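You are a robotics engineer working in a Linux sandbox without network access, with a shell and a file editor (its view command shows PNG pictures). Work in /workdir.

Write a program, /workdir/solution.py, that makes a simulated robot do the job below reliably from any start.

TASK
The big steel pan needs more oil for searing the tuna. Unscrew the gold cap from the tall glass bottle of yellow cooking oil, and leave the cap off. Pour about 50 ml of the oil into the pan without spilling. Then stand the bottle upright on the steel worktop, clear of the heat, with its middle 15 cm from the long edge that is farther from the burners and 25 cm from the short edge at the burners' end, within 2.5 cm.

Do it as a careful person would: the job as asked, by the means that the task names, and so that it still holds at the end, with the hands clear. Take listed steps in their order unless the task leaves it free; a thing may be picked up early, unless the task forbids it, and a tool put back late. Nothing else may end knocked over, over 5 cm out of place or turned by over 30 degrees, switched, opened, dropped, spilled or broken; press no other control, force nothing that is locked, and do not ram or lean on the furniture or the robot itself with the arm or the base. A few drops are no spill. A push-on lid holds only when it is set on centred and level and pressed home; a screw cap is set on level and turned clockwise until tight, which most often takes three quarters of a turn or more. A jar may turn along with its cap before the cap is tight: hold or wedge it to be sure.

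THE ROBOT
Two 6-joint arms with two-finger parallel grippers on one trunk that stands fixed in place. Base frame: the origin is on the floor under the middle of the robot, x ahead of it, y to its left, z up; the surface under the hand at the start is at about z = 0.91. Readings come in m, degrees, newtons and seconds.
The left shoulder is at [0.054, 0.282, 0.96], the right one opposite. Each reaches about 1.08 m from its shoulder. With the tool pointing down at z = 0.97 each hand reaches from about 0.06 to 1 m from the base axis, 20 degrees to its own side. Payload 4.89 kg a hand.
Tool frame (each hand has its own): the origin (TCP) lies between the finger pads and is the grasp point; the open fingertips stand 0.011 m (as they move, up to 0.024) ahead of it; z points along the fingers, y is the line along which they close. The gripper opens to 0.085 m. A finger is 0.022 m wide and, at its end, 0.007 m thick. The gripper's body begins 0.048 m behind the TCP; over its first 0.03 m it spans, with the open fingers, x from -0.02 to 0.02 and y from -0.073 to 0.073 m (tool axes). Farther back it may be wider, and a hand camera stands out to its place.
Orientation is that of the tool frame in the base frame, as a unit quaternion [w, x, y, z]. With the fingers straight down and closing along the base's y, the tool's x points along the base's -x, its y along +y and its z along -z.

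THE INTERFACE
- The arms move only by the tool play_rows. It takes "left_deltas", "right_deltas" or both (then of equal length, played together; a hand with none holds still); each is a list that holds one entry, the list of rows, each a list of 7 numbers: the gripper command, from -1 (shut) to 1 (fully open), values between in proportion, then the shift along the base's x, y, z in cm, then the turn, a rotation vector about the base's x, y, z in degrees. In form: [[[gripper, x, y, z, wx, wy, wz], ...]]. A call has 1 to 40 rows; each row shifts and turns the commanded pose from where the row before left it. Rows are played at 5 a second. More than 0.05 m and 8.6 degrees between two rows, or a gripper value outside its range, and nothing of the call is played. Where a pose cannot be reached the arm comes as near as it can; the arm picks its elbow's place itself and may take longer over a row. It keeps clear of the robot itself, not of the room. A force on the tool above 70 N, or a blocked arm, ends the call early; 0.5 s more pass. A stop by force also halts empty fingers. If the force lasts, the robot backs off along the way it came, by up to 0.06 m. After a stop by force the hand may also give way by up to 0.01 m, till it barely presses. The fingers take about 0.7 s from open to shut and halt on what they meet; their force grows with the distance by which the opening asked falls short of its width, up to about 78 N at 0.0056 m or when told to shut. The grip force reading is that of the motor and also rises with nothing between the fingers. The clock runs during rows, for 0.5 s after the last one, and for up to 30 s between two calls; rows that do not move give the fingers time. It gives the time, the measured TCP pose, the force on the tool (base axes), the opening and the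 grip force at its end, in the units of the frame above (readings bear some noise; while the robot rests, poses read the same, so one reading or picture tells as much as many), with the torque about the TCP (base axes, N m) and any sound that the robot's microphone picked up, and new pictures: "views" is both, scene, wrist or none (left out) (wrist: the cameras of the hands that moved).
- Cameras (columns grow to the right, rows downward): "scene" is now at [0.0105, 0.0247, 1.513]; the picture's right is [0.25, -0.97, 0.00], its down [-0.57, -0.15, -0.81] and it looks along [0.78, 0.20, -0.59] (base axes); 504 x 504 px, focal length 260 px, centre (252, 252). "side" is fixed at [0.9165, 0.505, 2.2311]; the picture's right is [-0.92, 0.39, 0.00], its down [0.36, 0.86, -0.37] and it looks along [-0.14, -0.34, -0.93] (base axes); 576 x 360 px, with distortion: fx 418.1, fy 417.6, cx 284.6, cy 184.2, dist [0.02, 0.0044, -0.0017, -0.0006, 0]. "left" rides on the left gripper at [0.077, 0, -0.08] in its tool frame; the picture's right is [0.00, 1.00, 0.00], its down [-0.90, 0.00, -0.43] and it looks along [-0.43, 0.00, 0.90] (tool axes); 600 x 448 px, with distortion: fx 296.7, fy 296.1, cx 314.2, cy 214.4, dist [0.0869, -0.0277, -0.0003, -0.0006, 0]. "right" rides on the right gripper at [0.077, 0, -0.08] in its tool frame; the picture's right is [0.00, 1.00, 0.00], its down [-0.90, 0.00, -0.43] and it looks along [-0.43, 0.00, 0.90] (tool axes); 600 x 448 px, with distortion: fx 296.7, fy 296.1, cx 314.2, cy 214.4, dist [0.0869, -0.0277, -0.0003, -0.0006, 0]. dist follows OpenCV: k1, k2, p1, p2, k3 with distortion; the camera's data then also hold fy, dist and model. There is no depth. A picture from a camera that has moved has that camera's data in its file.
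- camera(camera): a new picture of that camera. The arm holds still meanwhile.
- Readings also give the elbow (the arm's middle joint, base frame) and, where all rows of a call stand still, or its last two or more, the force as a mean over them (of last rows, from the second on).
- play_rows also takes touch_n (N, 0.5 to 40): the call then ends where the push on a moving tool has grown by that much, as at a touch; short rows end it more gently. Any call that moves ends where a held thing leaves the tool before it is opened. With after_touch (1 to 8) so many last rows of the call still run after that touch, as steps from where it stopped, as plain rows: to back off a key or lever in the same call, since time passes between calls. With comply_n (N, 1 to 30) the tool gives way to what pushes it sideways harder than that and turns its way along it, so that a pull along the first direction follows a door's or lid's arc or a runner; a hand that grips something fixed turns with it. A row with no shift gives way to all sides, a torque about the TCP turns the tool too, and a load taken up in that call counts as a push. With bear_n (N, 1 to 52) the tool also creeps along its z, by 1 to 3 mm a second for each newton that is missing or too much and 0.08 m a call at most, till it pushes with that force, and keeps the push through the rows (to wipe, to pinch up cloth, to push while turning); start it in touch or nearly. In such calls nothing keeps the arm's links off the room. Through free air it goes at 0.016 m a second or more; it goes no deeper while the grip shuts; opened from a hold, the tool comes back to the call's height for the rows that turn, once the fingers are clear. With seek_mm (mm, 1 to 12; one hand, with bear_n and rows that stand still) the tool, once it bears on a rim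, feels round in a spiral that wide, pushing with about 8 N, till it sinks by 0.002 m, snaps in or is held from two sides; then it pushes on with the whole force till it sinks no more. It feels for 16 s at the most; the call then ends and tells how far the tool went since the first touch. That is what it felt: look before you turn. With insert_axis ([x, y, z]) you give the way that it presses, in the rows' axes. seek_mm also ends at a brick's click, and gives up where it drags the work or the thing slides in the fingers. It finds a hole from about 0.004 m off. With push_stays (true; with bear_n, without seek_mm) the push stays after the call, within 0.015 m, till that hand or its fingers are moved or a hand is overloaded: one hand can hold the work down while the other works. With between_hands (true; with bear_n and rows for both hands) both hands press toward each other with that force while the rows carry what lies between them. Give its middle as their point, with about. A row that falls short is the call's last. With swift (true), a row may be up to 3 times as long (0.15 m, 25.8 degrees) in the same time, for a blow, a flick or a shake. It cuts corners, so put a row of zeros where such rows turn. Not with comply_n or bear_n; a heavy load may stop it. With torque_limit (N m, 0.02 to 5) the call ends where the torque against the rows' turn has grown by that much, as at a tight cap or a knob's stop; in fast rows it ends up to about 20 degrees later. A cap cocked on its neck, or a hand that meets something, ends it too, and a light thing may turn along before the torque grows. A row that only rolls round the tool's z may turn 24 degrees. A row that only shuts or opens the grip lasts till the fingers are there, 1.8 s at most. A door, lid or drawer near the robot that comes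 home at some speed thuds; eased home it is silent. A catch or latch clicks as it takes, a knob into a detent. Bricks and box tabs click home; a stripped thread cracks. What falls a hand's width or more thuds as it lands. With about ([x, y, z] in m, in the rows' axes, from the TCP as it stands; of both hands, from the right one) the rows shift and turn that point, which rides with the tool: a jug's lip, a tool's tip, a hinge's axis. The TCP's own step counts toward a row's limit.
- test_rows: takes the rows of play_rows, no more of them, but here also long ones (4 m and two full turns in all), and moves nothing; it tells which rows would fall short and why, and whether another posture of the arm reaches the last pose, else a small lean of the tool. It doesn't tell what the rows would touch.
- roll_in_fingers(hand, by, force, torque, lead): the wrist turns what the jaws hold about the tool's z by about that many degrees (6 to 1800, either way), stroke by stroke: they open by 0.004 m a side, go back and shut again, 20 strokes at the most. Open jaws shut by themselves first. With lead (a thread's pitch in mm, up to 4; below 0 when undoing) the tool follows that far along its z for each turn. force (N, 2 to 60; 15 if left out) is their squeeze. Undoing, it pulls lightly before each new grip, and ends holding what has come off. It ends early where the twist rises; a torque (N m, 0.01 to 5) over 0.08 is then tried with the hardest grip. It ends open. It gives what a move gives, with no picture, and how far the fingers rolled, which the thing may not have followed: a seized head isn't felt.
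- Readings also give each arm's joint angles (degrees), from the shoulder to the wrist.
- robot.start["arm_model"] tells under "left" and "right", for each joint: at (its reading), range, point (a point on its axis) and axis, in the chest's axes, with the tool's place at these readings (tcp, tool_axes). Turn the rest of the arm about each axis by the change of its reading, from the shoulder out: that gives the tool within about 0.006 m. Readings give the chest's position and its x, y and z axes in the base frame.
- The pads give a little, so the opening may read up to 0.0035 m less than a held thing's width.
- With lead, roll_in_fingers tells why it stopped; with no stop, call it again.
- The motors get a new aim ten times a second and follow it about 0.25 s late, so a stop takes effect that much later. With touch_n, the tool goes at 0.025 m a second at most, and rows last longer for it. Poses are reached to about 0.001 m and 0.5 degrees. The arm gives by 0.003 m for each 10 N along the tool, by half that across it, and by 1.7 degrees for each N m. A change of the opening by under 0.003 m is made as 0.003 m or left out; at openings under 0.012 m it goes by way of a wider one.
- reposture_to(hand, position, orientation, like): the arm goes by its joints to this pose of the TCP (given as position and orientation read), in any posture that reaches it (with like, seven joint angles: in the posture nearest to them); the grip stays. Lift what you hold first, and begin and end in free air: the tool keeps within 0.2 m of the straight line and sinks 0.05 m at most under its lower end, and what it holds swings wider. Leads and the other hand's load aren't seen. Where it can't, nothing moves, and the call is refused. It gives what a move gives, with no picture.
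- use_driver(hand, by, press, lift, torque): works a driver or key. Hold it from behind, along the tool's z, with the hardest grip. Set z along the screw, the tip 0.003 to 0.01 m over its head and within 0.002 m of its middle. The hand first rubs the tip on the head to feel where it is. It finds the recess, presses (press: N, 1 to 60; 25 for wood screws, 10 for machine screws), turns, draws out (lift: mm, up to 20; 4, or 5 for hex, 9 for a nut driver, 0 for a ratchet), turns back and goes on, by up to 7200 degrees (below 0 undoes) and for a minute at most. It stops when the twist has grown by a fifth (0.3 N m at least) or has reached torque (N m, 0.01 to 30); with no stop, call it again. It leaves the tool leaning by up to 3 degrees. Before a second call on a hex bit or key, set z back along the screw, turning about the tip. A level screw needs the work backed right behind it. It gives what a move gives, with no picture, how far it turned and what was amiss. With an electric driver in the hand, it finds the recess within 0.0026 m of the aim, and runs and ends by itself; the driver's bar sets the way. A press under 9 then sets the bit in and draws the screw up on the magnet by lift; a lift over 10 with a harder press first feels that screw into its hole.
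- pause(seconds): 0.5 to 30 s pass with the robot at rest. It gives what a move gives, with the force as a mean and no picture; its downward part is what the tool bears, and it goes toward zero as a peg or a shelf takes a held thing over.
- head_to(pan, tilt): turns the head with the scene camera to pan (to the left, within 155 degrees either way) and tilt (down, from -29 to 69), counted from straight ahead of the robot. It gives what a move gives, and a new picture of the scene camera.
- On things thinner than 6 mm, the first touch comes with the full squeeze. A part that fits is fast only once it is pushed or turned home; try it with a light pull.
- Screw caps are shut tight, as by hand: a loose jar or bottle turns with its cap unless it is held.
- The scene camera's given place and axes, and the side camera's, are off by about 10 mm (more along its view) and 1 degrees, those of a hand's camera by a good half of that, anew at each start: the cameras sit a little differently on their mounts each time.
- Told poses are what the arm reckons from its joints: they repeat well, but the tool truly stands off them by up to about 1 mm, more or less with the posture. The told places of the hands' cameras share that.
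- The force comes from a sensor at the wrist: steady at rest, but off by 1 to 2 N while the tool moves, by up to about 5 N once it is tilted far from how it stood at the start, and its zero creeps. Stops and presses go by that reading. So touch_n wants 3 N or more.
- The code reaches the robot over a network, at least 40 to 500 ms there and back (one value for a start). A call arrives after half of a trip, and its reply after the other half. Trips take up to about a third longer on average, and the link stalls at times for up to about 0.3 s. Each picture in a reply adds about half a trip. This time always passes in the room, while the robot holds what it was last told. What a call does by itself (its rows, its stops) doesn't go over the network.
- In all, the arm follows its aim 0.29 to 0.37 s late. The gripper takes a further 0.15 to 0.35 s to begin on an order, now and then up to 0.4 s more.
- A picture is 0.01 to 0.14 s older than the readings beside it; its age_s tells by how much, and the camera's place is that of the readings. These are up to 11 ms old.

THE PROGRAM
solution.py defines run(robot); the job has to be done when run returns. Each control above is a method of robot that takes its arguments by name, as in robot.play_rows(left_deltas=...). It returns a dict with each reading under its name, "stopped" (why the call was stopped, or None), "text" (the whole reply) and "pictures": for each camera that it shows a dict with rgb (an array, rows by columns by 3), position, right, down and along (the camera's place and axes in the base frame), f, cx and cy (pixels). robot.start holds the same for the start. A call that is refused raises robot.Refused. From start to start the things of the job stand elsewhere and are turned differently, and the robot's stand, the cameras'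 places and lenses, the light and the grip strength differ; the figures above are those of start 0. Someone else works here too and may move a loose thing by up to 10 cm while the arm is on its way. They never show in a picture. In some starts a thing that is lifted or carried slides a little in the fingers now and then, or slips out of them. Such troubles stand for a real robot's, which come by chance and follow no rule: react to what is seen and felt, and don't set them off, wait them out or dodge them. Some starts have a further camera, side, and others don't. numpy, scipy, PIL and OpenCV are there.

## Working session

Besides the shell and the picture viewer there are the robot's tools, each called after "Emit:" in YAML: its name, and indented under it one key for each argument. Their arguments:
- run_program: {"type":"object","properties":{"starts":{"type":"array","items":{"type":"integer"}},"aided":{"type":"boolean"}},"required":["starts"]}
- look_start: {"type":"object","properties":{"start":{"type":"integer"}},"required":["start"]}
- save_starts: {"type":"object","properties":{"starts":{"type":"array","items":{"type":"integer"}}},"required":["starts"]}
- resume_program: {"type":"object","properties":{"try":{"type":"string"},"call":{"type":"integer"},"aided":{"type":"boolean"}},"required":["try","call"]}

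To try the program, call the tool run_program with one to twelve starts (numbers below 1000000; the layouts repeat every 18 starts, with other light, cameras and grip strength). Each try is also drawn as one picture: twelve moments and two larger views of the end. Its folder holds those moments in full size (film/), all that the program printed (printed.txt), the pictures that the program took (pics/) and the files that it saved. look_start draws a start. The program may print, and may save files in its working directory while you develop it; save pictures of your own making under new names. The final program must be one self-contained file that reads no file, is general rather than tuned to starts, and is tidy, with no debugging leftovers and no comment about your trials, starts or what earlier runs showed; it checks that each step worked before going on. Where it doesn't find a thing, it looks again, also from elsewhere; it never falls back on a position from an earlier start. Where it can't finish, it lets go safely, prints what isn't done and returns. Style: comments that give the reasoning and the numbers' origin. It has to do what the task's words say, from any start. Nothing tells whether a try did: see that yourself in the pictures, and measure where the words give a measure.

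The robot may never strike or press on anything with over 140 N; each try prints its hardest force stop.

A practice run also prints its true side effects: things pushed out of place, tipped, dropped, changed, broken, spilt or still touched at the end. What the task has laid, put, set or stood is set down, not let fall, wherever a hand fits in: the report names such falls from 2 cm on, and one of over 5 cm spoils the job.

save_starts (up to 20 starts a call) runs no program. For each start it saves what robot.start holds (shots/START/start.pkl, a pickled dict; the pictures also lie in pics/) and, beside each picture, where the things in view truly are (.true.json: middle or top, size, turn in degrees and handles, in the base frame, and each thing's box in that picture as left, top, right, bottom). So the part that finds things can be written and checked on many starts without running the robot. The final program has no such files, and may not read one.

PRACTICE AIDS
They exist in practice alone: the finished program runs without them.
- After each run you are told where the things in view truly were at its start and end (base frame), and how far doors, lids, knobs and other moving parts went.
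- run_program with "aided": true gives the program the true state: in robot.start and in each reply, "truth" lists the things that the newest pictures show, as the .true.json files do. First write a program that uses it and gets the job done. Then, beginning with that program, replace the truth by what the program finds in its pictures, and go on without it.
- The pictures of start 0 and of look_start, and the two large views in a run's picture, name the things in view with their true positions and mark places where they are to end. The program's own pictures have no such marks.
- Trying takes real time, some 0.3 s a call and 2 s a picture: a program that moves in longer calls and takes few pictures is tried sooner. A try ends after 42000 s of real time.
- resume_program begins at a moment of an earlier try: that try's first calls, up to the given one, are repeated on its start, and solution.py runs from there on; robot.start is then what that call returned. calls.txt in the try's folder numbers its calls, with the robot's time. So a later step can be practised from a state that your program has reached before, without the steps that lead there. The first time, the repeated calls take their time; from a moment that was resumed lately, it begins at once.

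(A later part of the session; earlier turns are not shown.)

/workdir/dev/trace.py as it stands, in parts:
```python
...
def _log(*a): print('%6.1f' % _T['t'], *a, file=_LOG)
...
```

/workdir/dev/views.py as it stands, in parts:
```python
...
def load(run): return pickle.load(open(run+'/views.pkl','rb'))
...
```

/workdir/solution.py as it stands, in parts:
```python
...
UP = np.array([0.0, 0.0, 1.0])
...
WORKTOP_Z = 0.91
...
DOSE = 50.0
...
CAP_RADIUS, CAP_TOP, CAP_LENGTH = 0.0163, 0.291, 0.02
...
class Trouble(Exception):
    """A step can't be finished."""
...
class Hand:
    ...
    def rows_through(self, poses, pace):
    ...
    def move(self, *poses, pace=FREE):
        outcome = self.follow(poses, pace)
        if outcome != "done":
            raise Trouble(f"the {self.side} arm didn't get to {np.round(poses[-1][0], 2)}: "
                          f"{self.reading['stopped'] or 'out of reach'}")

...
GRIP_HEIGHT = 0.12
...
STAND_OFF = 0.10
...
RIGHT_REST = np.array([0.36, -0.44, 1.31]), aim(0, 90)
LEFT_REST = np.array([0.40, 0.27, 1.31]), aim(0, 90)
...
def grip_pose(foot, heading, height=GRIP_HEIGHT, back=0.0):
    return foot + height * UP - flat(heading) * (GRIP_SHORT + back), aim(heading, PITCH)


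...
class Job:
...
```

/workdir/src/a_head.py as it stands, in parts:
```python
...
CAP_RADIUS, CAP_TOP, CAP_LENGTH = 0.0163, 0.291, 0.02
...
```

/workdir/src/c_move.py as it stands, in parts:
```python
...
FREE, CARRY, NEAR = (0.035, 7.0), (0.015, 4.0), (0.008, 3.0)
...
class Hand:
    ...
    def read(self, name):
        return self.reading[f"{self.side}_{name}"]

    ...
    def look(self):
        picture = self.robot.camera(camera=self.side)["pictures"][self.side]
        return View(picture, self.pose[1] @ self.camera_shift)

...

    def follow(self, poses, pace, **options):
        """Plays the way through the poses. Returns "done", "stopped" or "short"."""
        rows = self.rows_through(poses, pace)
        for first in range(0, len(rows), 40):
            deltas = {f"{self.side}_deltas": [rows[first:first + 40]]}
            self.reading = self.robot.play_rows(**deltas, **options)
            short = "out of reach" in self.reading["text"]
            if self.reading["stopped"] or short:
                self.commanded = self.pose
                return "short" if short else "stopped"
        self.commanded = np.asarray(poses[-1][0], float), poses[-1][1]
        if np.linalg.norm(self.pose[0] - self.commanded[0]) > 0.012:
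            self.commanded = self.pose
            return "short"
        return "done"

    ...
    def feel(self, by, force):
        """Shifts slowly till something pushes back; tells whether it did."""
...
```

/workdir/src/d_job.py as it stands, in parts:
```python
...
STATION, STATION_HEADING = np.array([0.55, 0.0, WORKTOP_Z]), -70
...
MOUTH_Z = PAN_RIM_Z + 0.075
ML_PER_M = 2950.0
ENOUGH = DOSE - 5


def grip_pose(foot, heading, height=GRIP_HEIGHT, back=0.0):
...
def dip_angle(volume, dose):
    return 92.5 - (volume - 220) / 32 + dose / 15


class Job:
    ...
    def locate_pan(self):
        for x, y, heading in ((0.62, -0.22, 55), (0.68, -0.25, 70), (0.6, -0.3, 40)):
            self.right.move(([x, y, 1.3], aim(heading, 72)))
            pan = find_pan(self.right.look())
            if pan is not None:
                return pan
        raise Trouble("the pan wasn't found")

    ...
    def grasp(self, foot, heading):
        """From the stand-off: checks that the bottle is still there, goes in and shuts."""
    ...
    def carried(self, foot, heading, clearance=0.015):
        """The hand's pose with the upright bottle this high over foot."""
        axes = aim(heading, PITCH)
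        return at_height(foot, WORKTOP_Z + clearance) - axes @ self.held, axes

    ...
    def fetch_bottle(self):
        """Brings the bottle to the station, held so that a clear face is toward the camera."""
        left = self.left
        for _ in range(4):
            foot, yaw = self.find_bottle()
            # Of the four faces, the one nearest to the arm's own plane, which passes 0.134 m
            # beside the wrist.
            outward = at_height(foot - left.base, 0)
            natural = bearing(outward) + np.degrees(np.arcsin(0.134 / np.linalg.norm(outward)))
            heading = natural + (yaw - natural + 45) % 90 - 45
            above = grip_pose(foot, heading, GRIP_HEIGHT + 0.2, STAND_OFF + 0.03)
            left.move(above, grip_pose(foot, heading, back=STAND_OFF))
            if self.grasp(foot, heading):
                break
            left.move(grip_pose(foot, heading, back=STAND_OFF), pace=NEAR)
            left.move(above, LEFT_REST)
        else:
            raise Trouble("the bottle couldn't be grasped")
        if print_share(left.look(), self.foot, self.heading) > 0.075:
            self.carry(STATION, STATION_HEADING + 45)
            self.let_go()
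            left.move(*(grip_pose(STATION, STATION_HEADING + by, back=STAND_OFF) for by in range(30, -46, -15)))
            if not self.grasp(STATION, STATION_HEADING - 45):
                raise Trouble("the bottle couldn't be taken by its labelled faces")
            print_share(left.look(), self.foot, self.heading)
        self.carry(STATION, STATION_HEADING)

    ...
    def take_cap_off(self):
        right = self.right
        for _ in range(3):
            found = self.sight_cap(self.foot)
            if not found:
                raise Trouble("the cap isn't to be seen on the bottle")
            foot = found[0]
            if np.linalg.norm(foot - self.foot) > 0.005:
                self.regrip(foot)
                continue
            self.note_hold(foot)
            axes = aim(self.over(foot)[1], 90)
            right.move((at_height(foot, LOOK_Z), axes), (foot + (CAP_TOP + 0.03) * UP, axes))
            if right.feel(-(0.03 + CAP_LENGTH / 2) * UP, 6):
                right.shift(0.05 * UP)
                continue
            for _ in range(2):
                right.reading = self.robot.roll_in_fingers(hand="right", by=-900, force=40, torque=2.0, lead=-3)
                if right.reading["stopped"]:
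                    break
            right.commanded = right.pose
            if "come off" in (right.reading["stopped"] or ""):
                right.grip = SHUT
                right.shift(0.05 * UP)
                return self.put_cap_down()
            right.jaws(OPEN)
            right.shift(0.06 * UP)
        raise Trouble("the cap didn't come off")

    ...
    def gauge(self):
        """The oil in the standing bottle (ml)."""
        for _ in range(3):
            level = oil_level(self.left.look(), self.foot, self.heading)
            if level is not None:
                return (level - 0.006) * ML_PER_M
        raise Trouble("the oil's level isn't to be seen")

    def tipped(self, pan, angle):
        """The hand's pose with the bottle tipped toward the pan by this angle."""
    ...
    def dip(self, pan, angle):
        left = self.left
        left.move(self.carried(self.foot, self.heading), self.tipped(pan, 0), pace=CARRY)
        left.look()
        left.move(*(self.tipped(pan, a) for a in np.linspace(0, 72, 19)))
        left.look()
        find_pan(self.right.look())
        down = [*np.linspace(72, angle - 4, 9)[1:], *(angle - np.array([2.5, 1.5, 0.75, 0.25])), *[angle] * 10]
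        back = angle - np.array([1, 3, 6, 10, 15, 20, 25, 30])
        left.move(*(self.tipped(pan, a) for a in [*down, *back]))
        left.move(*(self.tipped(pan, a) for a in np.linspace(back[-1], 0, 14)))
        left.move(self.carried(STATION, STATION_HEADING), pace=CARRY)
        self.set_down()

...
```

View /workdir/runs/006_start6/film.png

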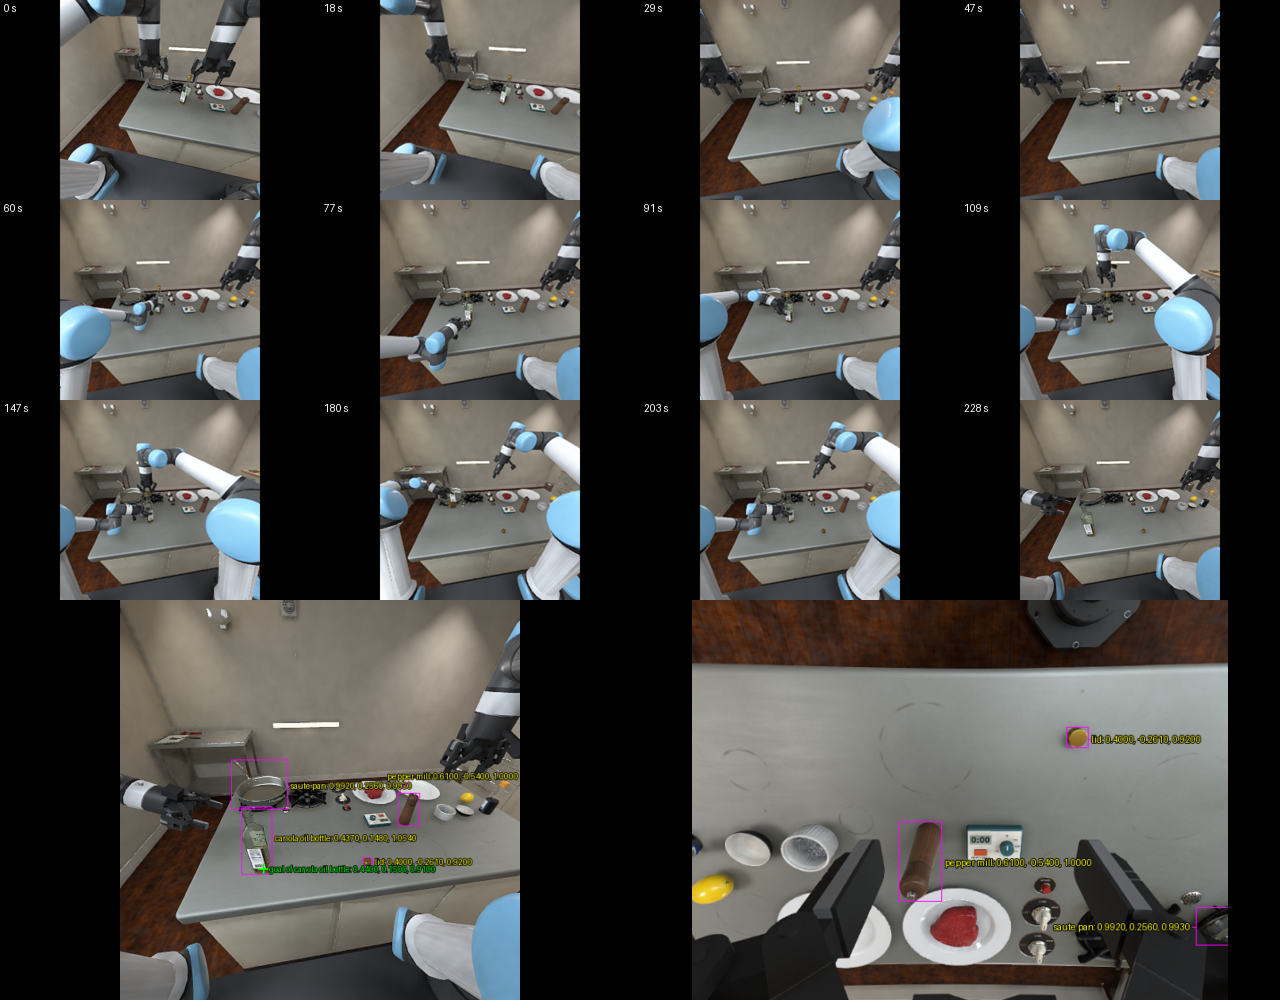

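Emit:
run_program:
  starts: [9,10,11,12,13,14,15,16,17]
  aided: true

```text
start 9: the program ran to its end; ended at 202 s after 88 calls; force stops 0; side effects: none; picture: runs/007_start9/film.png
truly, at the start (base frame, m): canola oil bottle middle [0.658, -0.086, 1.054], turned -153.0 degrees; saute pan middle [0.942, 0.256, 0.993], turned 38.0 degrees; island back strip top [0.37, -0.38, 0.91], turned 90.0 degrees; lid middle [0.658, -0.086, 1.191], turned -153.0 degrees
truly, at the end (base frame, m): canola oil bottle middle [0.389, 0.144, 1.054], turned -95.0 degrees; saute pan middle [0.942, 0.256, 0.993], turned 38.0 degrees; island back strip top [0.37, -0.38, 0.91], turned 90.0 degrees; pepper mill middle [0.56, -0.54, 1.0], turned 90.0 degrees; lid middle [0.406, -0.256, 0.92], turned 88.0 degrees; timer dial middle [0.58, -0.374, 0.941], turned to 0.0 degrees (shut 0.0, open 240.0); timer start button middle [0.596, -0.429, 0.934], slid to -0.0 (shut 0.0, open 0.002); kitchen timer middle [0.58, -0.4, 0.921], turned 90.0 degrees
truly, parts that move: timer dial turns from 0 (shut) to 240 (open) degrees: 0 at the start, 0 to 0 on the way, 0 at the end; timer start button slides from 0 (shut) to 2 (open) mm: -0 at the start, -0 to -0 on the way, -0 at the end; pilot igniter button slides from 0 (shut) to 5 (open) mm: -0 at the start, -0 to -0 on the way, -0 at the end; left burner knob turns from 0 (shut) to 180 (open) degrees: 0 at the start, 0 to 0 on the way, 0 at the end; right burner knob turns from 0 (shut) to 180 (open) degrees: 0 at the start, 0 to 0 on the way, 0 at the end

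start 10: the program ran to its end; ended at 150 s after 66 calls; force stops 0; side effects: none; picture: runs/007_start10/film.png
truly, at the start (base frame, m): canola oil bottle middle [0.609, -0.264, 1.054], turned 157.0 degrees; saute pan middle [0.942, 0.206, 0.993], turned 38.0 degrees; island back strip top [0.37, -0.43, 0.91], turned 90.0 degrees; lid middle [0.609, -0.264, 1.191], turned 157.0 degrees
truly, at the end (base frame, m): canola oil bottle middle [0.391, 0.094, 1.054], turned 85.0 degrees; saute pan middle [0.942, 0.206, 0.993], turned 38.0 degrees; island back strip top [0.37, -0.43, 0.91], turned 90.0 degrees; pepper mill middle [0.56, -0.59, 1.0], turned 90.0 degrees; timer dial middle [0.58, -0.424, 0.941], turned to 0.0 degrees (shut 0.0, open 240.0); lid middle [0.414, -0.258, 0.92], turned -80.0 degrees; timer start button middle [0.596, -0.479, 0.934], slid to -0.0 (shut 0.0, open 0.002); kitchen timer middle [0.58, -0.45, 0.921], turned 90.0 degrees
truly, parts that move: timer dial turns from 0 (shut) to 240 (open) degrees: 0 at the start, 0 to 0 on the way, 0 at the end; timer start button slides from 0 (shut) to 2 (open) mm: -0 at the start, -0 to -0 on the way, -0 at the end; pilot igniter button slides from 0 (shut) to 5 (open) mm: -0 at the start, -0 to -0 on the way, -0 at the end; left burner knob turns from 0 (shut) to 180 (open) degrees: 0 at the start, 0 to 0 on the way, 0 at the end; right burner knob turns from 0 (shut) to 180 (open) degrees: 0 at the start, 0 to 0 on the way, 0 at the end

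start 11: the program ran to its end; ended at 34 s after 19 calls; force stops 0; side effects: none; picture: runs/007_start11/film.png
truly, at the start (base frame, m): canola oil bottle middle [0.574, -0.184, 1.054], turned -177.0 degrees; saute pan middle [0.942, 0.256, 0.993], turned 38.0 degrees; island back strip top [0.37, -0.38, 0.91], turned 90.0 degrees; lid middle [0.574, -0.184, 1.191], turned -177.0 degrees
truly, at the end (base frame, m): canola oil bottle middle [0.574, -0.184, 1.054], turned -177.0 degrees; saute pan middle [0.942, 0.256, 0.993], turned 38.0 degrees; island back strip top [0.37, -0.38, 0.91], turned 90.0 degrees; lid middle [0.574, -0.184, 1.191], turned -177.0 degrees; timer dial middle [0.58, -0.374, 0.941], turned to 0.0 degrees (shut 0.0, open 240.0); pepper mill middle [0.56, -0.54, 1.0], turned 90.0 degrees; kitchen timer middle [0.58, -0.4, 0.921], turned 90.0 degrees; timer start button middle [0.596, -0.429, 0.934], slid to -0.0 (shut 0.0, open 0.002); pilot igniter button middle [0.708, -0.275, 0.923], slid to -0.0 (shut 0.0, open 0.005)
truly, parts that move: timer dial turns from 0 (shut) to 240 (open) degrees: 0 at the start, 0 to 0 on the way, 0 at the end; timer start button slides from 0 (shut) to 2 (open) mm: -0 at the start, -0 to -0 on the way, -0 at the end; pilot igniter button slides from 0 (shut) to 5 (open) mm: -0 at the start, -0 to -0 on the way, -0 at the end; left burner knob turns from 0 (shut) to 180 (open) degrees: 0 at the start, 0 to 0 on the way, 0 at the end
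<run_path>.Trouble: the left arm didn't get to [ 0.47 -0.19  1.03]: out of reach

start 12: the program ran to its end; ended at 145 s after 66 calls; force stops 0; side effects: none; picture: runs/007_start12/film.png
truly, at the start (base frame, m): canola oil bottle middle [0.606, -0.073, 1.054], turned -42.0 degrees; saute pan middle [0.992, 0.206, 0.993], turned 38.0 degrees; island back strip top [0.42, -0.43, 0.91], turned 90.0 degrees; lid middle [0.606, -0.073, 1.191], turned -42.0 degrees
truly, at the end (base frame, m): canola oil bottle middle [0.439, 0.098, 1.054], turned -93.0 degrees; saute pan middle [0.992, 0.206, 0.993], turned 38.0 degrees; island back strip top [0.42, -0.43, 0.91], turned 90.0 degrees; lid middle [0.368, -0.299, 0.92], turned 179.0 degrees; pepper mill middle [0.61, -0.59, 1.0], turned 90.0 degrees
truly, parts that move: pilot igniter button slides from 0 (shut) to 5 (open) mm: -0 at the start, -0 to -0 on the way, -0 at the end; timer dial turns from 0 (shut) to 240 (open) degrees: 0 at the start, 0 to 0 on the way, 0 at the end; left burner knob turns from 0 (shut) to 180 (open) degrees: 0 at the start, 0 to 0 on the way, 0 at the end; timer start button slides from 0 (shut) to 2 (open) mm: -0 at the start, -0 to -0 on the way, -0 at the end

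start 13: the program ran to its end; ended at 41 s after 19 calls; force stops 0; side effects: none; picture: runs/007_start13/film.png
truly, at the start (base frame, m): canola oil bottle middle [0.537, -0.133, 1.054], turned 4.0 degrees; saute pan middle [0.942, 0.256, 0.993], turned 38.0 degrees; island back strip top [0.37, -0.38, 0.91], turned 90.0 degrees; lid middle [0.537, -0.133, 1.191], turned 4.0 degrees
truly, at the end (base frame, m): canola oil bottle middle [0.537, -0.133, 1.054], turned 4.0 degrees; saute pan middle [0.942, 0.256, 0.993], turned 38.0 degrees; island back strip top [0.37, -0.38, 0.91], turned 90.0 degrees; lid middle [0.537, -0.133, 1.191], turned 4.0 degrees; pepper mill middle [0.56, -0.54, 1.0], turned 90.0 degrees; timer dial middle [0.58, -0.374, 0.941], turned to 0.0 degrees (shut 0.0, open 240.0); timer start button middle [0.596, -0.429, 0.934], slid to -0.0 (shut 0.0, open 0.002); kitchen timer middle [0.58, -0.4, 0.921], turned 90.0 degrees
truly, parts that move: timer dial turns from 0 (shut) to 240 (open) degrees: 0 at the start, 0 to 0 on the way, 0 at the end; timer start button slides from 0 (shut) to 2 (open) mm: -0 at the start, -0 to -0 on the way, -0 at the end; pilot igniter button slides from 0 (shut) to 5 (open) mm: -0 at the start, -0 to -0 on the way, -0 at the end
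<run_path>.Trouble: the left arm didn't get to [ 0.43 -0.14  1.03]: out of reach

start 14: the program ran to its end; ended at 192 s after 83 calls; force stops 0; side effects: none; picture: runs/007_start14/film.png
truly, at the start (base frame, m): canola oil bottle middle [0.607, -0.085, 1.054], turned 48.0 degrees; saute pan middle [0.942, 0.306, 0.993], turned 38.0 degrees; island back strip top [0.37, -0.33, 0.91], turned 90.0 degrees; lid middle [0.607, -0.085, 1.191], turned 48.0 degrees
truly, at the end (base frame, m): canola oil bottle middle [0.39, 0.201, 1.054], turned 85.0 degrees; saute pan middle [0.942, 0.306, 0.993], turned 38.0 degrees; island back strip top [0.37, -0.33, 0.91], turned 90.0 degrees; pepper mill middle [0.56, -0.49, 1.0], turned 90.0 degrees; lid middle [0.399, -0.259, 0.92], turned -80.0 degrees; timer dial middle [0.58, -0.324, 0.941], turned to 0.0 degrees (shut 0.0, open 240.0); timer start button middle [0.596, -0.379, 0.934], slid to -0.0 (shut 0.0, open 0.002)
truly, parts that move: timer dial turns from 0 (shut) to 240 (open) degrees: 0 at the start, 0 to 0 on the way, 0 at the end; timer start button slides from 0 (shut) to 2 (open) mm: -0 at the start, -0 to -0 on the way, -0 at the end; pilot igniter button slides from 0 (shut) to 5 (open) mm: -0 at the start, -0 to -0 on the way, -0 at the end; left burner knob turns from 0 (shut) to 180 (open) degrees: 0 at the start, 0 to 0 on the way, 0 at the end; right burner knob turns from 0 (shut) to 180 (open) degrees: 0 at the start, 0 to 0 on the way, 0 at the end

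start 15: the program ran to its end; ended at 166 s after 66 calls; force stops 0; side effects: none; picture: runs/007_start15/film.png
truly, at the start (base frame, m): canola oil bottle middle [0.554, -0.233, 1.054], turned 162.0 degrees; saute pan middle [0.942, 0.256, 0.993], turned 38.0 degrees; island back strip top [0.37, -0.38, 0.91], turned 90.0 degrees; lid middle [0.554, -0.233, 1.191], turned 162.0 degrees
truly, at the end (base frame, m): canola oil bottle middle [0.388, 0.143, 1.054], turned 86.0 degrees; saute pan middle [0.942, 0.256, 0.993], turned 38.0 degrees; island back strip top [0.37, -0.38, 0.91], turned 90.0 degrees; pepper mill middle [0.56, -0.54, 1.0], turned 90.0 degrees; lid middle [0.398, -0.261, 0.92], turned -76.0 degrees; timer dial middle [0.58, -0.374, 0.941], turned to 0.0 degrees (shut 0.0, open 240.0); timer start button middle [0.596, -0.429, 0.934], slid to -0.0 (shut 0.0, open 0.002); kitchen timer middle [0.58, -0.4, 0.921], turned 90.0 degrees
truly, parts that move: timer dial turns from 0 (shut) to 240 (open) degrees: 0 at the start, 0 to 0 on the way, 0 at the end; timer start button slides from 0 (shut) to 2 (open) mm: -0 at the start, -0 to -0 on the way, -0 at the end; left burner knob turns from 0 (shut) to 180 (open) degrees: 0 at the start, 0 to 0 on the way, 0 at the end; pilot igniter button slides from 0 (shut) to 5 (open) mm: -0 at the start, -0 to -0 on the way, -0 at the end; right burner knob turns from 0 (shut) to 180 (open) degrees: 0 at the start, 0 to 0 on the way, 0 at the end

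start 16: the program ran to its end; ended at 190 s after 83 calls; force stops 0; side effects: none; picture: runs/007_start16/film.png
truly, at the start (base frame, m): canola oil bottle middle [0.516, -0.056, 1.054], turned -93.0 degrees; saute pan middle [0.942, 0.206, 0.993], turned 38.0 degrees; island back strip top [0.37, -0.43, 0.91], turned 90.0 degrees; lid middle [0.516, -0.056, 1.191], turned -93.0 degrees
truly, at the end (base frame, m): canola oil bottle middle [0.396, 0.099, 1.054], turned -95.0 degrees; saute pan middle [0.942, 0.206, 0.993], turned 38.0 degrees; island back strip top [0.37, -0.43, 0.91], turned 90.0 degrees; pepper mill middle [0.56, -0.59, 1.0], turned 90.0 degrees; lid middle [0.397, -0.258, 0.92], turned 100.0 degrees; timer dial middle [0.58, -0.424, 0.941], turned to 0.0 degrees (shut 0.0, open 240.0); timer start button middle [0.596, -0.479, 0.934], slid to -0.0 (shut 0.0, open 0.002); kitchen timer middle [0.58, -0.45, 0.921], turned 90.0 degrees
truly, parts that move: timer dial turns from 0 (shut) to 240 (open) degrees: 0 at the start, 0 to 0 on the way, 0 at the end; timer start button slides from 0 (shut) to 2 (open) mm: -0 at the start, -0 to -0 on the way, -0 at the end; pilot igniter button slides from 0 (shut) to 5 (open) mm: -0 at the start, -0 to -0 on the way, -0 at the end; left burner knob turns from 0 (shut) to 180 (open) degrees: 0 at the start, 0 to 0 on the way, 0 at the end

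start 17: the program ran to its end; ended at 158 s after 66 calls; force stops 0; side effects: none; picture: runs/007_start17/film.png
truly, at the start (base frame, m): canola oil bottle middle [0.539, -0.076, 1.054], turned 169.0 degrees; saute pan middle [0.942, 0.306, 0.993], turned 38.0 degrees; island back strip top [0.37, -0.33, 0.91], turned 90.0 degrees; lid middle [0.539, -0.076, 1.191], turned 169.0 degrees
truly, at the end (base frame, m): canola oil bottle middle [0.388, 0.202, 1.054], turned 86.0 degrees; saute pan middle [0.942, 0.306, 0.993], turned 38.0 degrees; island back strip top [0.37, -0.33, 0.91], turned 90.0 degrees; pepper mill middle [0.56, -0.49, 1.0], turned 90.0 degrees; lid middle [0.401, -0.26, 0.92], turned -79.0 degrees; timer dial middle [0.58, -0.324, 0.941], turned to 0.0 degrees (shut 0.0, open 240.0); timer start button middle [0.596, -0.379, 0.934], slid to -0.0 (shut 0.0, open 0.002)
truly, parts that move: timer dial turns from 0 (shut) to 240 (open) degrees: 0 at the start, 0 to 0 on the way, 0 at the end; timer start button slides from 0 (shut) to 2 (open) mm: -0 at the start, -0 to -0 on the way, -0 at the end; pilot igniter button slides from 0 (shut) to 5 (open) mm: -0 at the start, -0 to -0 on the way, -0 at the end; left burner knob turns from 0 (shut) to 180 (open) degrees: 0 at the start, 0 to 0 on the way, 0 at the end; right burner knob turns from 0 (shut) to 180 (open) degrees: 0 at the start, 0 to 0 on the way, 0 at the end
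```

```bash
cd /workdir; for s in 9 10 11 12 13 14 15 16 17; do echo == $s; grep -E "camera_shift|print_share|oil_level|STOP|SOUND|SHORT|/regrip|/grasp False|> None" runs/007_start$s/trace.txt | grep -v "come off" | sed -E 's/\(.*\) ->//; s/ +/ /g' | cut -c1-100 | tr '\n' ';'; echo; done
```

```text
== 9
 7.0 camera_shift [0.0066, 0.0018, -0.0063]; 57.4 print_share 0.1268; 84.6 print_share 0.0001; 95.5 /regrip None L [0.5487, 0.0039, 1.03] 0.0616 73.9 [4.8, -0.5, 1.9] R [0.3593, -0.4402, 1.3102]; 156.8 oil_level 0.0876; 185.0 oil_level 0.0876;
== 10
 6.3 camera_shift [-0.0, -0.0014, -0.0027]; 43.2 print_share 0.0116; 109.8 oil_level 0.0852; 134.7 oil_level 0.0854;
== 11
 6.7 camera_shift [0.0027, -0.0048, -0.0008]; 33.6 SHORT ['left_joint angles: [63.0, 22.8, 0.0, 78.9, 141.8, 145.4, 44.2]', "left hand out of rea;
== 12
 6.2 camera_shift [0.0041, 0.0074, -0.0012]; 42.3 print_share 0.0102; 104.9 oil_level 0.0826; 129.7 oil_level 0.0826;
== 13
 8.1 camera_shift [0.0006, -0.004, -0.0062]; 40.5 SHORT ['left_joint angles: [63.7, 14.1, 0.0, 90.1, 142.7, 145.3, 45.8]', "left hand out of rea;
== 14
 6.9 camera_shift [0.0014, -0.0037, -0.0003]; 46.4 print_share 0.2403; 72.7 print_share 0.0168; 141.4 oil_level 0.0750; 169.6 oil_level 0.0744; 184.9 /regrip None L [0.3903, 0.1994, 1.0299] 0.0612 93.2 [0.2, 0.5, -0.6] R [0.3602, -0.4389, 1.31;
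== 15
 7.6 camera_shift [0.0088, -0.0024, 0.0005]; 48.9 print_share 0.0036; 118.2 oil_level 0.0674; 147.8 oil_level 0.0672;
== 16
 7.1 camera_shift [-0.0022, -0.0068, -0.001]; 46.9 print_share 0.1351; 73.2 print_share 0.0071; 141.5 oil_level 0.0838; 172.6 /regrip None L [0.5489, 0.0029, 1.0305] 0.0616 95.0 [0.4, -0.4, 4.2] R [0.6199, -0.2204, 1.3]; 172.6 oil_level 0.0836;
== 17
 6.9 camera_shift [0.005, 0.0063, 0.0024]; 44.0 print_share 0.0034; 112.2 oil_level 0.0662; 140.1 oil_level 0.0656;
```

```bash
cd /workdir && cat > dev/cap.py <<'EOF'
import pickle,sys,glob
for d in sys.argv[1:]:
    l=pickle.load(open(d+'/log.pkl','rb'))
    i=[k for k,x in enumerate(l) if x[0]=='roll_in_fingers']
    if not i: continue
    print(d, ' | '.join('%.4f g%.1f f%.0f'%(o['right_position'][2],1000*o['right_finger_gap'],o['right_grip_force']) for n,k,o in l[i[0]-1:i[0]+5] if 'right_position' in o))
EOF
python dev/cap.py runs/006* runs/007*; grep -A12 "STOP roll" runs/007_start12/trace.txt | cut -c1-150; ls runs/007_start12/pics | grep png | tr '\n' ' '
```

```text
runs/006_start5 1.1896 g85.1 f0 | 1.1978 g32.0 f76 | 1.2474 g32.0 f76 | 0.9698 g32.0 f75 | 0.9336 g32.0 f75 | 0.9335 g84.8 f0
runs/006_start6 1.1902 g85.1 f0 | 1.1983 g32.0 f97 | 1.2482 g32.0 f96 | 0.9699 g31.1 f97 | 0.9335 g31.1 f96 | 0.9335 g85.1 f0
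runs/006_start7 1.1898 g85.1 f0 | 1.1984 g32.0 f88 | 1.2482 g31.7 f87 | 0.9698 g31.7 f87 | 0.9335 g31.7 f87 | 0.9334 g85.1 f0
runs/006_start8 1.1891 g85.3 f0 | 1.1972 g32.0 f86 | 1.2467 g32.0 f86 | 0.9701 g32.0 f86 | 0.9333 g32.0 f86 | 0.9332 g85.3 f0
runs/007_start10 1.1899 g85.3 f0 | 1.1975 g32.0 f76 | 1.2475 g32.0 f76 | 0.9701 g32.0 f76 | 0.9335 g32.0 f76 | 0.9334 g85.3 f0
runs/007_start12 1.1897 g85.1 f0 | 1.1983 g32.0 f92 | 1.2477 g32.0 f92 | 0.9695 g32.0 f92 | 0.9334 g32.0 f92 | 0.9334 g84.8 f0
runs/007_start14 1.1888 g85.0 f0 | 1.1971 g32.0 f96 | 1.2468 g32.0 f96 | 0.9699 g32.0 f96 | 0.9333 g32.0 f95 | 0.9333 g85.0 f0
runs/007_start15 1.1905 g85.1 f0 | 1.1987 g31.5 f90 | 1.2483 g31.5 f90 | 0.9696 g31.5 f90 | 0.9335 g31.5 f90 | 0.9334 g85.1 f0
runs/007_start16 1.1908 g85.1 f0 | 1.1990 g31.9 f98 | 1.2485 g31.9 f98 | 0.9690 g31.9 f98 | 0.9332 g31.9 f98 | 0.9331 g84.7 f0
runs/007_start17 1.1898 g85.3 f0 | 1.1987 g31.9 f75 | 1.2481 g31.9 f75 | 0.9705 g31.9 f76 | 0.9333 g31.9 f76 | 0.9332 g85.3 f0
runs/007_start9 1.1902 g85.1 f0 | 1.1987 g32.0 f75 | 1.2481 g32.0 f75 | 0.9701 g32.0 f75 | 0.9335 g32.0 f75 | 0.9335 g85.1 f0
  88.1   STOP roll_in_fingers it has come off its thread and is still held
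  90.2 put_cap_down ()
 101.8     true ('can', [0.554, 0.001, 1.054], -68.0, 0) ('lid', [0.368, -0.299, 0.92], 179.0, 180)
 104.9 /put_cap_down None L [0.553, 0.0032, 1.0307] 0.0616 90.5 [-0.8, -0.9, -3.9] R [0.3601, -0.4395, 1.3105] 0.0848
 104.9 /take_cap_off None L [0.553, 0.0032, 1.0307] 0.0616 90.5 [-0.8, -0.9, -3.9] R [0.3601, -0.4395, 1.3105] 0.0848
 104.9 pour ()
 104.9 gauge ()
 104.9     true ('can', [0.554, 0.001, 1.054], -68.0, 0) ('lid', [0.368, -0.299, 0.92], 179.0, 180)
 104.9    oil_level ([0.5551, 0.0009, 0.91] -70.0000) -> 0.0826
 104.9 /gauge 225.9700 L [0.553, 0.0032, 1.0307] 0.0616 90.5 [-0.8, -0.9, -3.9] R [0.3601, -0.4395, 1.3105] 0.0848
 104.9 locate_pan ()
 107.8     true ('can', [0.554, 0.001, 1.054], -68.0, 0) ('lid', [0.368, -0.299, 0.92], 179.0, 180)
 107.8    find_pan () -> [0.914, 0.148, 0.995]
000_left.png 000_right.png 000_scene.png 000_side.png 003_left.png 006_left.png 008_left.png 011_left.png 014_scene.png 018_right.png 020_right.png 025_left.png 028_left.png 033_left.png 041_right.png 043_right.png 056_right.png 058_left.png 061_right.png 063_left.png 066_left.png 067_right.png 074_left.png 082_left.png 
```

```bash
cd /workdir
cat > dev/drift.py <<'EOF'
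import pickle,sys,numpy as np
from scipy.spatial.transform import Rotation as R
def q(o): w,x,y,z=o['left_orientation']; return R.from_quat([x,y,z,w])
d=sys.argv[1]; l=pickle.load(open(d+'/log.pkl','rb'))
P=None
for i,(n,k,o) in enumerate(l):
    if 'left_position' not in o: continue
    if P is None: P=np.array(o['left_position']); Q=q(o); continue
    if 'left_deltas' in k:
        for r in k['left_deltas'][0]: P=P+np.array(r[1:4])/100; Q=R.from_rotvec(r[4:],degrees=True)*Q
    e=(np.array(o['left_position'])-P)*1000; er=(q(o)*Q.inv()).as_rotvec(degrees=True)
    if i>=int(sys.argv[2]): print(i,n[:6],'L' if 'left_deltas' in k else ' ',np.round(e,1),np.round(er,2),o['left_ft_force'],o['left_ft_torque'],'STOP' if o['stopped'] else '')
    if o['stopped'] and 'left_deltas' in k: P=np.array(o['left_position'])
EOF
python dev/drift.py runs/007_start12 24
```

```text
24 play_r L [2.4 0.4 0.1] [ 0.02  0.2  -0.02] [-1.3, -0.6, -0.8] [-0.06, -0.15, 0.1] 
25 play_r L [2.2 0.3 0.6] [ 0.16  0.15 -0.05] [-1.7, -1.1, -0.7] [-0.01, -0.15, 0.11] 
27 play_r L [ 2.5  0.2 -0.1] [ 0.13  0.33 -0.1 ] [-1.3, -0.9, -6.4] [-0.06, -0.18, 0.11] 
28 play_r L [2.6 0.4 0.2] [0.13 0.24 0.06] [-0.7, -1.6, -5.3] [0.09, -0.04, 0.12] 
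29 play_r L [ 2.2  0.4 20.1] [0.19 0.16 0.2 ] [-0.8, -0.9, -3.9] [0.08, -0.1, 0.13] STOP
30 play_r   [-0.1 -0.2  0. ] [0.08 0.16 0.09] [-1.3, -1.2, -4.8] [0.07, -0.07, 0.16] 
31 play_r   [ 0.  -0.1  0. ] [0.11 0.21 0.15] [-1.2, -1.1, -4.1] [0.09, -0.05, 0.13] 
33 play_r   [ 0.  -0.1  0. ] [0.11 0.21 0.15] [-0.8, -1.3, -4.6] [0.09, -0.06, 0.13] 
35 play_r   [ 0.  -0.1  0. ] [0.13 0.24 0.06] [-1.1, -1.1, -5.0] [0.06, -0.08, 0.15] 
36 play_r   [ 0.  -0.1  0. ] [0.08 0.16 0.09] [-0.9, -1.5, -4.6] [0.09, -0.06, 0.14] 
37 roll_i   [ 0.  -0.1  0. ] [0.08 0.16 0.09] [-1.1, -1.3, -4.8] [0.04, -0.08, 0.15] STOP
38 play_r   [ 0.  -0.1  0. ] [0.08 0.16 0.09] [-1.0, -1.3, -4.8] [0.01, -0.07, 0.12] 
39 play_r   [-0.2 -0.1  0. ] [0.13 0.24 0.06] [-0.8, -1.0, -5.4] [0.03, -0.04, 0.09] 
40 play_r   [ 0.  -0.1  0.1] [0.08 0.16 0.09] [-0.5, -1.1, -5.0] [0.02, -0.06, 0.08] STOP
41 play_r   [ 0.  -0.1  0. ] [0.08 0.16 0.09] [-0.7, -1.0, -4.8] [0.03, -0.05, 0.08] 
42 play_r   [ 0.  -0.2  0.1] [0.13 0.24 0.06] [-0.7, -1.0, -5.2] [0.0, -0.07, 0.1] 
44 play_r   [ 0.  -0.1  0.1] [0.11 0.21 0.15] [-0.9, -1.0, -4.4] [0.05, -0.07, 0.11] 
46 play_r   [0.  0.  0.1] [0.11 0.21 0.15] [-0.9, -1.2, -4.5] [0.06, -0.06, 0.11] 
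48 play_r L [0.4 0.1 0.7] [0.03 0.36 0.3 ] [-1.1, -1.0, -5.7] [-0.01, -0.11, 0.13] 
50 play_r L [ 0.1 -0.2  0.7] [ 0.32 -0.14 -0.22] [-0.9, -1.1, -4.3] [0.19, -0.2, 0.08] 
53 play_r L [ 0.4 -0.3  0.4] [0.44 0.26 0.17] [-0.2, -0.8, -5.3] [0.07, -0.13, 0.01] 
54 play_r L [-0.  -0.5  0.1] [-0.09  0.35  0.2 ] [-1.2, -1.4, -5.7] [0.02, -0.12, 0.19] 
55 play_r L [-0.  -0.5 -0.1] [0.13 0.13 0.01] [-0.6, -1.0, -5.2] [0.05, -0.02, 0.07] 
56 play_r L [ 0.7 -0.8 20. ] [0.13 0.13 0.01] [-1.1, -1.3, -4.5] [0.05, -0.05, 0.12] STOP
58 play_r   [ 0.1 -0.1  0. ] [0.13 0.13 0.01] [-0.8, -1.3, -4.8] [0.11, -0.03, 0.12] 
59 play_r L [-0.   0.1 -0.2] [0.16 0.11 0.14] [-1.1, -0.8, -5.3] [0.0, -0.06, 0.1] 
60 play_r L [-0.5  0.1  0.2] [0.14 0.13 0.39] [-0.1, -1.5, -4.5] [0.17, -0.02, -0.03] 
61 play_r L [-0.3 -0.  20.4] [0.26 0.15 0.28] [-0.7, -1.4, -3.1] [0.24, -0.05, 0.06] STOP
62 play_r L [-1.  -0.2 -0.3] [0.26 0.15 0.28] [-0.6, -1.6, 1.2] [0.21, -0.05, 0.05] 
63 play_r L [-0.6  0.9 -0.1] [0.1  0.04 0.55] [-0.6, -1.5, 1.0] [0.18, -0.05, 0.03] 
65 play_r L [-0.2  1.  -0.1] [0.39 0.1  0.5 ] [-0.6, -1.4, 0.7] [0.13, -0.05, 0.03] 
```

```bash
cd /workdir && cat > dev/probe.py <<'EOF'

def run(robot):
    job = Job(robot); job.right.move(RIGHT_REST); left = job.left; left.move(LEFT_REST)
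    out = open('probe.txt', 'w'); shown = 0
    for x in (0.42, 0.5, 0.58, 0.66, 0.74):
        for y in (-0.36, -0.26, -0.16, -0.06, 0.04):
            foot = np.array([x, y, WORKTOP_Z]); line = ''
            for heading in range(-120, 31, 15):
                poses = [grip_pose(foot, heading, GRIP_HEIGHT + 0.2, STAND_OFF + 0.03), grip_pose(foot, heading, back=STAND_OFF), grip_pose(foot, heading)]
                r = robot.test_rows(left_deltas=[left.rows_through(poses, (1, 180))])
                if (x, y) == (0.58, -0.16) and heading in (-60, 15): print({k: v for k, v in r.items()}, file=out)
                line += '%5d' % len(r['text'])
            print(x, y, line, file=out)
EOF
cat src/*.py dev/probe.py > solution.py
```

```text
(no output)
```

Emit:
run_program:
  starts: [11]
  aided: true

```text
start 11: the program ran to its end; ended at 24 s after 277 calls; force stops 0; side effects: none; picture: runs/008_start11/film.png
truly, at the start (base frame, m): canola oil bottle middle [0.574, -0.184, 1.054], turned -177.0 degrees; saute pan middle [0.942, 0.256, 0.993], turned 38.0 degrees; island back strip top [0.37, -0.38, 0.91], turned 90.0 degrees; lid middle [0.574, -0.184, 1.191], turned -177.0 degrees
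truly, at the end (base frame, m): canola oil bottle middle [0.574, -0.184, 1.054], turned -177.0 degrees; saute pan middle [0.942, 0.256, 0.993], turned 38.0 degrees; island back strip top [0.37, -0.38, 0.91], turned 90.0 degrees; lid middle [0.574, -0.184, 1.191], turned -177.0 degrees; pepper mill middle [0.56, -0.54, 1.0], turned 90.0 degrees; timer dial middle [0.58, -0.374, 0.941], turned to 0.0 degrees (shut 0.0, open 240.0); timer start button middle [0.596, -0.429, 0.934], slid to -0.0 (shut 0.0, open 0.002); kitchen timer middle [0.58, -0.4, 0.921], turned 90.0 degrees
truly, parts that move: timer dial turns from 0 (shut) to 240 (open) degrees: 0 at the start, 0 to 0 on the way, 0 at the end; timer start button slides from 0 (shut) to 2 (open) mm: -0 at the start, -0 to -0 on the way, -0 at the end
```

```bash
cd /workdir && cat runs/008_start11/probe.txt | cut -c1-1500
```

```text
0.42 -0.36    21   21   21   21   21   21  165  246  247  246  257
0.42 -0.26    21   21   21   21   21   21   21  165  244  246  153
0.42 -0.16    21   21   21   21   21   21   21   21  165  247  165
0.42 -0.06    21   21   21   21   21   21   21   21  164  246  245
0.42 0.04    21   21   21   21  162  162   21   21  165  249  245
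0.5 -0.36    21   21   21   21   21   21   21  162  165  255  257
0.5 -0.26    21   21   21   21   21   21   21   21  168  249  171
0.5 -0.16    21   21   21   21   21   21   21   21  165  248  242
0.5 -0.06    21   21   21   21   21   21   21   21   21  249  242
0.5 0.04    21   21   21   21   21   21   21   21   21  168  246
0.58 -0.36   167   21   21   21   21   21   21   21  165  249  257
0.58 -0.26    21   21   21   21   21   21   21   21   21  249  254
{'stopped': None, 'text': 'every row is in reach', 'every row is in reach': '', 'truth': [{'name': 'canola oil bottle', 'centre': [0.574, -0.184, 1.054], 'size': [0.062, 0.062, 0.288], 'yaw': -177.0, 'tilt': 0, 'foot_top_z': [0.91, 1.198]}, {'name': 'saute pan', 'centre': [0.942, 0.256, 0.993], 'size': [0.55, 0.28, 0.123], 'yaw': 38.0, 'tilt': 0, 'foot_top_z': [0.932, 1.055], 'handles': [[1.077, 0.362, 1.038]]}, {'name': 'island back strip', 'top': [0.37, -0.38, 0.91], 'size': [1.48, 0.23], 'yaw': 90.0}, {'name': 'lid', 'centre': [0.574, -0.184, 1.191], 'size': [0.033, 0.033, 0.02], 'yaw': -177.0, 'tilt': 0, 'foot_top_z': [1.181, 1.201]}, {'name': 'pepper mill', 'centre': [0.56, -0.54, 1.0], 'size': [0.056, 0.056, 0.18], 'yaw': 90.0, 'tilt': 0, 'foot_top_z': [0.91, 1.09]}, {'name': 'timer dial', 'centre': [0.58, -0.374, 0.941], 'handles': [[0.58, -0.374, 0.942]], 'moves': 'turns', 'axis': [0.0, 0.0, -1.0], 'pivot': [0.58, -0.374, 0.932], 'now': 0.0, 'shut_open': [0.0, 240.0]}, {'name': 'timer start button', 'centre': [0.596, -0.429, 0.934], 'moves': 'slides', 'axis': [0.0, 0.0, -1.0], 'now': -0.0, 'shut_open': [0.0, 0.002]}, {'name': 'kitchen timer', 'centre': [0.58, -0.4, 0.921], 'size': [0.12, 0.084, 0.022], 'yaw': 90.0, 'tilt': 0, 'foot_top_z': [0.91, 0.932]}], 'pictures': {}}
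{'stopped': None, 'text': "left hand would fall short: row 1, 2, 3 (row 1: the arm would meet the robot's body; short by 0.046 m and 6.0 degrees; no clear posture reaches the last pose from here; it does with the tool turned by [-6.0, -2.0, -14.0] degrees about the base axes)", 'left hand would fall short': "row 1, 2, 3 (row 1: the arm would meet the robot's body; short by 0.046 m and 6.0 degrees; no clear posture reaches the last pose from here; it does with the tool turned by [-6.0, -2.0, -14.0] degrees about the base axes)", 'truth': [{'name': 'canola oil bottle', 'centre': [0.574, -0.184, 1.054], 'size': [0.062, 0.062, 0.288], 'yaw': -177.0, 'tilt': 0, 'foot_top_z': [0.91, 1.198]}, {'name': 'saute pan', 'centre': [0.942, 0.256, 0.993], 'size': [0.55, 0.28, 0.123], 'yaw': 38.0, 'tilt': 0, 'foot_top_z': [0.932, 1.055], 'handles': [[1.077, 0.362, 1.038]]}, {'name': 'island back strip', 'top': [0.37, -0.38, 0.91], 'size': [1.48, 0.23], 'yaw': 90.0}, {'name': 'lid', 'centre': [0.574, -0.184, 1.191], 'size': [0.033, 0.033, 0.02], 'yaw': -177.0, 'tilt': 0, 'foot_top_z': [1.181, 1.201]}, {'name': 'pepper mill', 'centre': [0.56, -0.54, 1.0], 'size': [0.056, 0.056, 0.18], 'yaw': 90.0, 'tilt': 0, 'foot_top_z': [0.91, 1.09]}, {'name': 'timer dial', 'centre': [0.58, -0.374, 0.941], 'handles': [[0.58, -0.374, 0.942]], 'moves': 'turns', 'axis': [0.0, 0.0, -1.0], 'pivot': [0.58, -0.374, 0.932], 'now': 0.0, 'shut_open': [0.0, 240.0]}, {'name': 'timer start button', 'centre': [0.596, -0.42
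0.58 -0.16    21   21   21   21   21   21   21   21   21  249  245
0.58 -0.06    21   21   21   21   21   21   21   21   21  168  249
0.58 0.04    21   21   21   21   21   21   21   21   21  165  249
0.66 -0.36   256   21   21   21   21   21   21   21  162  248  175
0.66 -0.26   171   21   21   21   21   21   21   21   21  249  248
0.66 -0.16   170   21   21   21   21   21   21   21   21  168  249
0.66 -0.06   168   21   21   21   21   21   21   21   21  165  249
0.66 0.04   168   21   21   21   21   21   21   21   21   21  249
0.74 -0.36   175  174   21   21   21   21   21   21  165  166  174
0.74 -0.26   256   21   21   21   21   21   21   21   21  168  257
0.74 -0.16   172   21   21   21   21   21   21   21   21  165  249
0.74 -0.06   172   21   21   21   21   21   21   21   21   21  249
0.74 0.04   172   21   21   21   21   21   21   21   21   21  168
```

```bash
cd /workdir
python - <<'EOF'
p='src/c_move.py'; s=open(p).read()
s=s.replace('''    def follow(self, poses, pace, **options):''','''    def reaches(self, *poses):
        # test_rows takes rows of any length, so one for each pose will do.
        reply = self.robot.test_rows(**{f"{self.side}_deltas": [self.rows_through(poses, (2, 180))]})
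        return "fall short" not in reply["text"]

    def follow(self, poses, pace, **options):''')
open(p,'w').write(s)
p='src/d_job.py'; s=open(p).read()
a=s.index("            # Of the four faces, the one nearest"); b=s.index("            if self.grasp(foot, heading):")
s=s[:a]+'''            # Two faces are within the arm's reach. Coming from the robot's side keeps the hand
            # away from the pan, but may bring the arm too near the trunk.
            first = -40 + (yaw + 40 + 45) % 90 - 45
            for heading in (first, first - 90):
                above = grip_pose(foot, heading, GRIP_HEIGHT + 0.2, STAND_OFF + 0.03)
                way = above, grip_pose(foot, heading, back=STAND_OFF + 0.01)
                if left.reaches(*way, grip_pose(foot, heading)):
                    break
            else:
                raise Trouble("the bottle is out of the left arm's reach")
            left.move(*way)
'''+s[b:]
s=s.replace("if right.feel(-(0.03 + CAP_LENGTH / 2) * UP, 6):","if right.feel(-0.03 * UP, 6):")
a=s.index("        down = [*np.linspace(72, angle - 4"); b=s.index("        left.move(self.carried(STATION, STATION_HEADING), pace=CARRY)")
s=s[:a]+'''        left.move(*(self.tipped(pan, angle - short) for short in DIP))
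        left.move(*(self.tipped(pan, a) for a in np.linspace(angle - DIP[-1], 0, 14)[1:]))
'''+s[b:]
s=s.replace("np.linspace(0, 72, 19)","np.linspace(0, angle - DIP[0], 19)")
s=s.replace('''ML_PER_M = 2950.0
''','''ML_PER_M = 2950.0
# A dip, row by row, in degrees short of its deepest angle.
DIP = (21, 19, 16, 13, 10, 7, 4, 1.5, 0, 0, 0, 0, 0, 0, 1.5, 4.5, 9, 14, 19, 24, 29)
''')
s=s.replace('''    return 92.5 - (volume - 220) / 32 + dose / 15''','''    return 92.5 - (volume - 205) / 30 + (dose / 4.5) ** (1 / 1.6)''')
open(p,'w').write(s)
EOF
cat > dev/wet.py <<'EOF'

_PLAN = {(0.536, -0.222): 2.0, (0.607, -0.096): 2.0, (0.609, -0.264): 3.0, (0.574, -0.184): 3.0, (0.606, -0.073): 4.0,
         (0.537, -0.133): 2.5, (0.554, -0.233): 3.5, (0.539, -0.076): -4.0}
def _pour(self):
    key = tuple([t for t in self.robot.start['truth'] if 'bottle' in t['name']][0]['centre'][:2])
    excess = _PLAN[key]
    full = volume = self.gauge(); offset = 0
    for number in range(3):
        angle = dip_angle(volume, 0) + abs(excess) if number == 0 else dip_angle(volume, DOSE - self.poured) + offset
        pan = self.locate_pan()
        if excess < 0: pan = np.array([0.62, 0.12, pan[2]])
        _log('force', self.robot.pause(seconds=2)['left_mean force'])
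        import time; t0 = time.time()
        self.dip(pan, angle)
        rest = self.gauge(); self.robot.pause(seconds=1); self.gauge(); self.right.look()
        _log('DIP', number, 'V %.1f angle %.2f excess %.2f out %.1f real %.0f' % (volume, angle, angle - dip_angle(volume, 0), volume - rest, time.time() - t0))
        offset = angle - dip_angle(volume, max(volume - rest, 0)); volume = rest; self.poured = full - rest
        if self.poured >= ENOUGH or excess < 0: return
Job.pour = _pour
EOF
cat src/*.py dev/wet.py dev/trace.py > solution.py; python - <<'EOF'
import numpy as np,sys
sys.path.insert(0,'dev')
print(open('dev/kin.py').read()[-900:])
EOF
```

```text
1 * a + s * 0.134 * v
    x, z = (w1 - B) @ u, w1[2] - B[2]
    c = (x * x + z * z - .425 ** 2 - .392 ** 2) / (2 * .425 * .392)
    if abs(c) > 1: return None
    q3 = np.arccos(c); q2 = np.arctan2(x, z) - np.arctan2(.392 * np.sin(q3), .425 + .392 * c)
    phi = np.arctan2(-a[2], a @ u); q4 = q2 + q3 - phi
    q5 = np.arccos(-s * R[:, 2] @ v)
    q6 = np.arctan2(s * a @ -R[:, 1], -a @ R[:, 0])
    return np.degrees([-s * psi, q2, q3, q4, q5, q6]).round(0), w1.round(3), wc.round(3)
if __name__ == '__main__':
    print(ik('left', np.array([0.5936, 0.0054, 1.0298]), aim(-57, 25)))
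    for g in [(0.39, 0.2), (0.39, 0.1), (0.44, .15), (0.55, 0), (0.42, -0.05), (0.62, -0.28)]:
        for h in (-100, -80, -60, -30, 0, 20, 40):
            print(g, h, *[ik('left', np.array([*g, 1.05]) - b * hd(h), aim(h, 25)) and ik('left', np.array([*g, 1.05]) - b * hd(h), aim(h, 25))[:2] for b in (0, 0.08)])
```

```bash
cd /workdir && sed -i 's/np.array(\[0.62, 0.12, pan\[2\]\])/np.array([0.73, 0.0, pan[2]])/' dev/wet.py && cat src/*.py dev/wet.py dev/trace.py > solution.py
```

```text
(no output)
```

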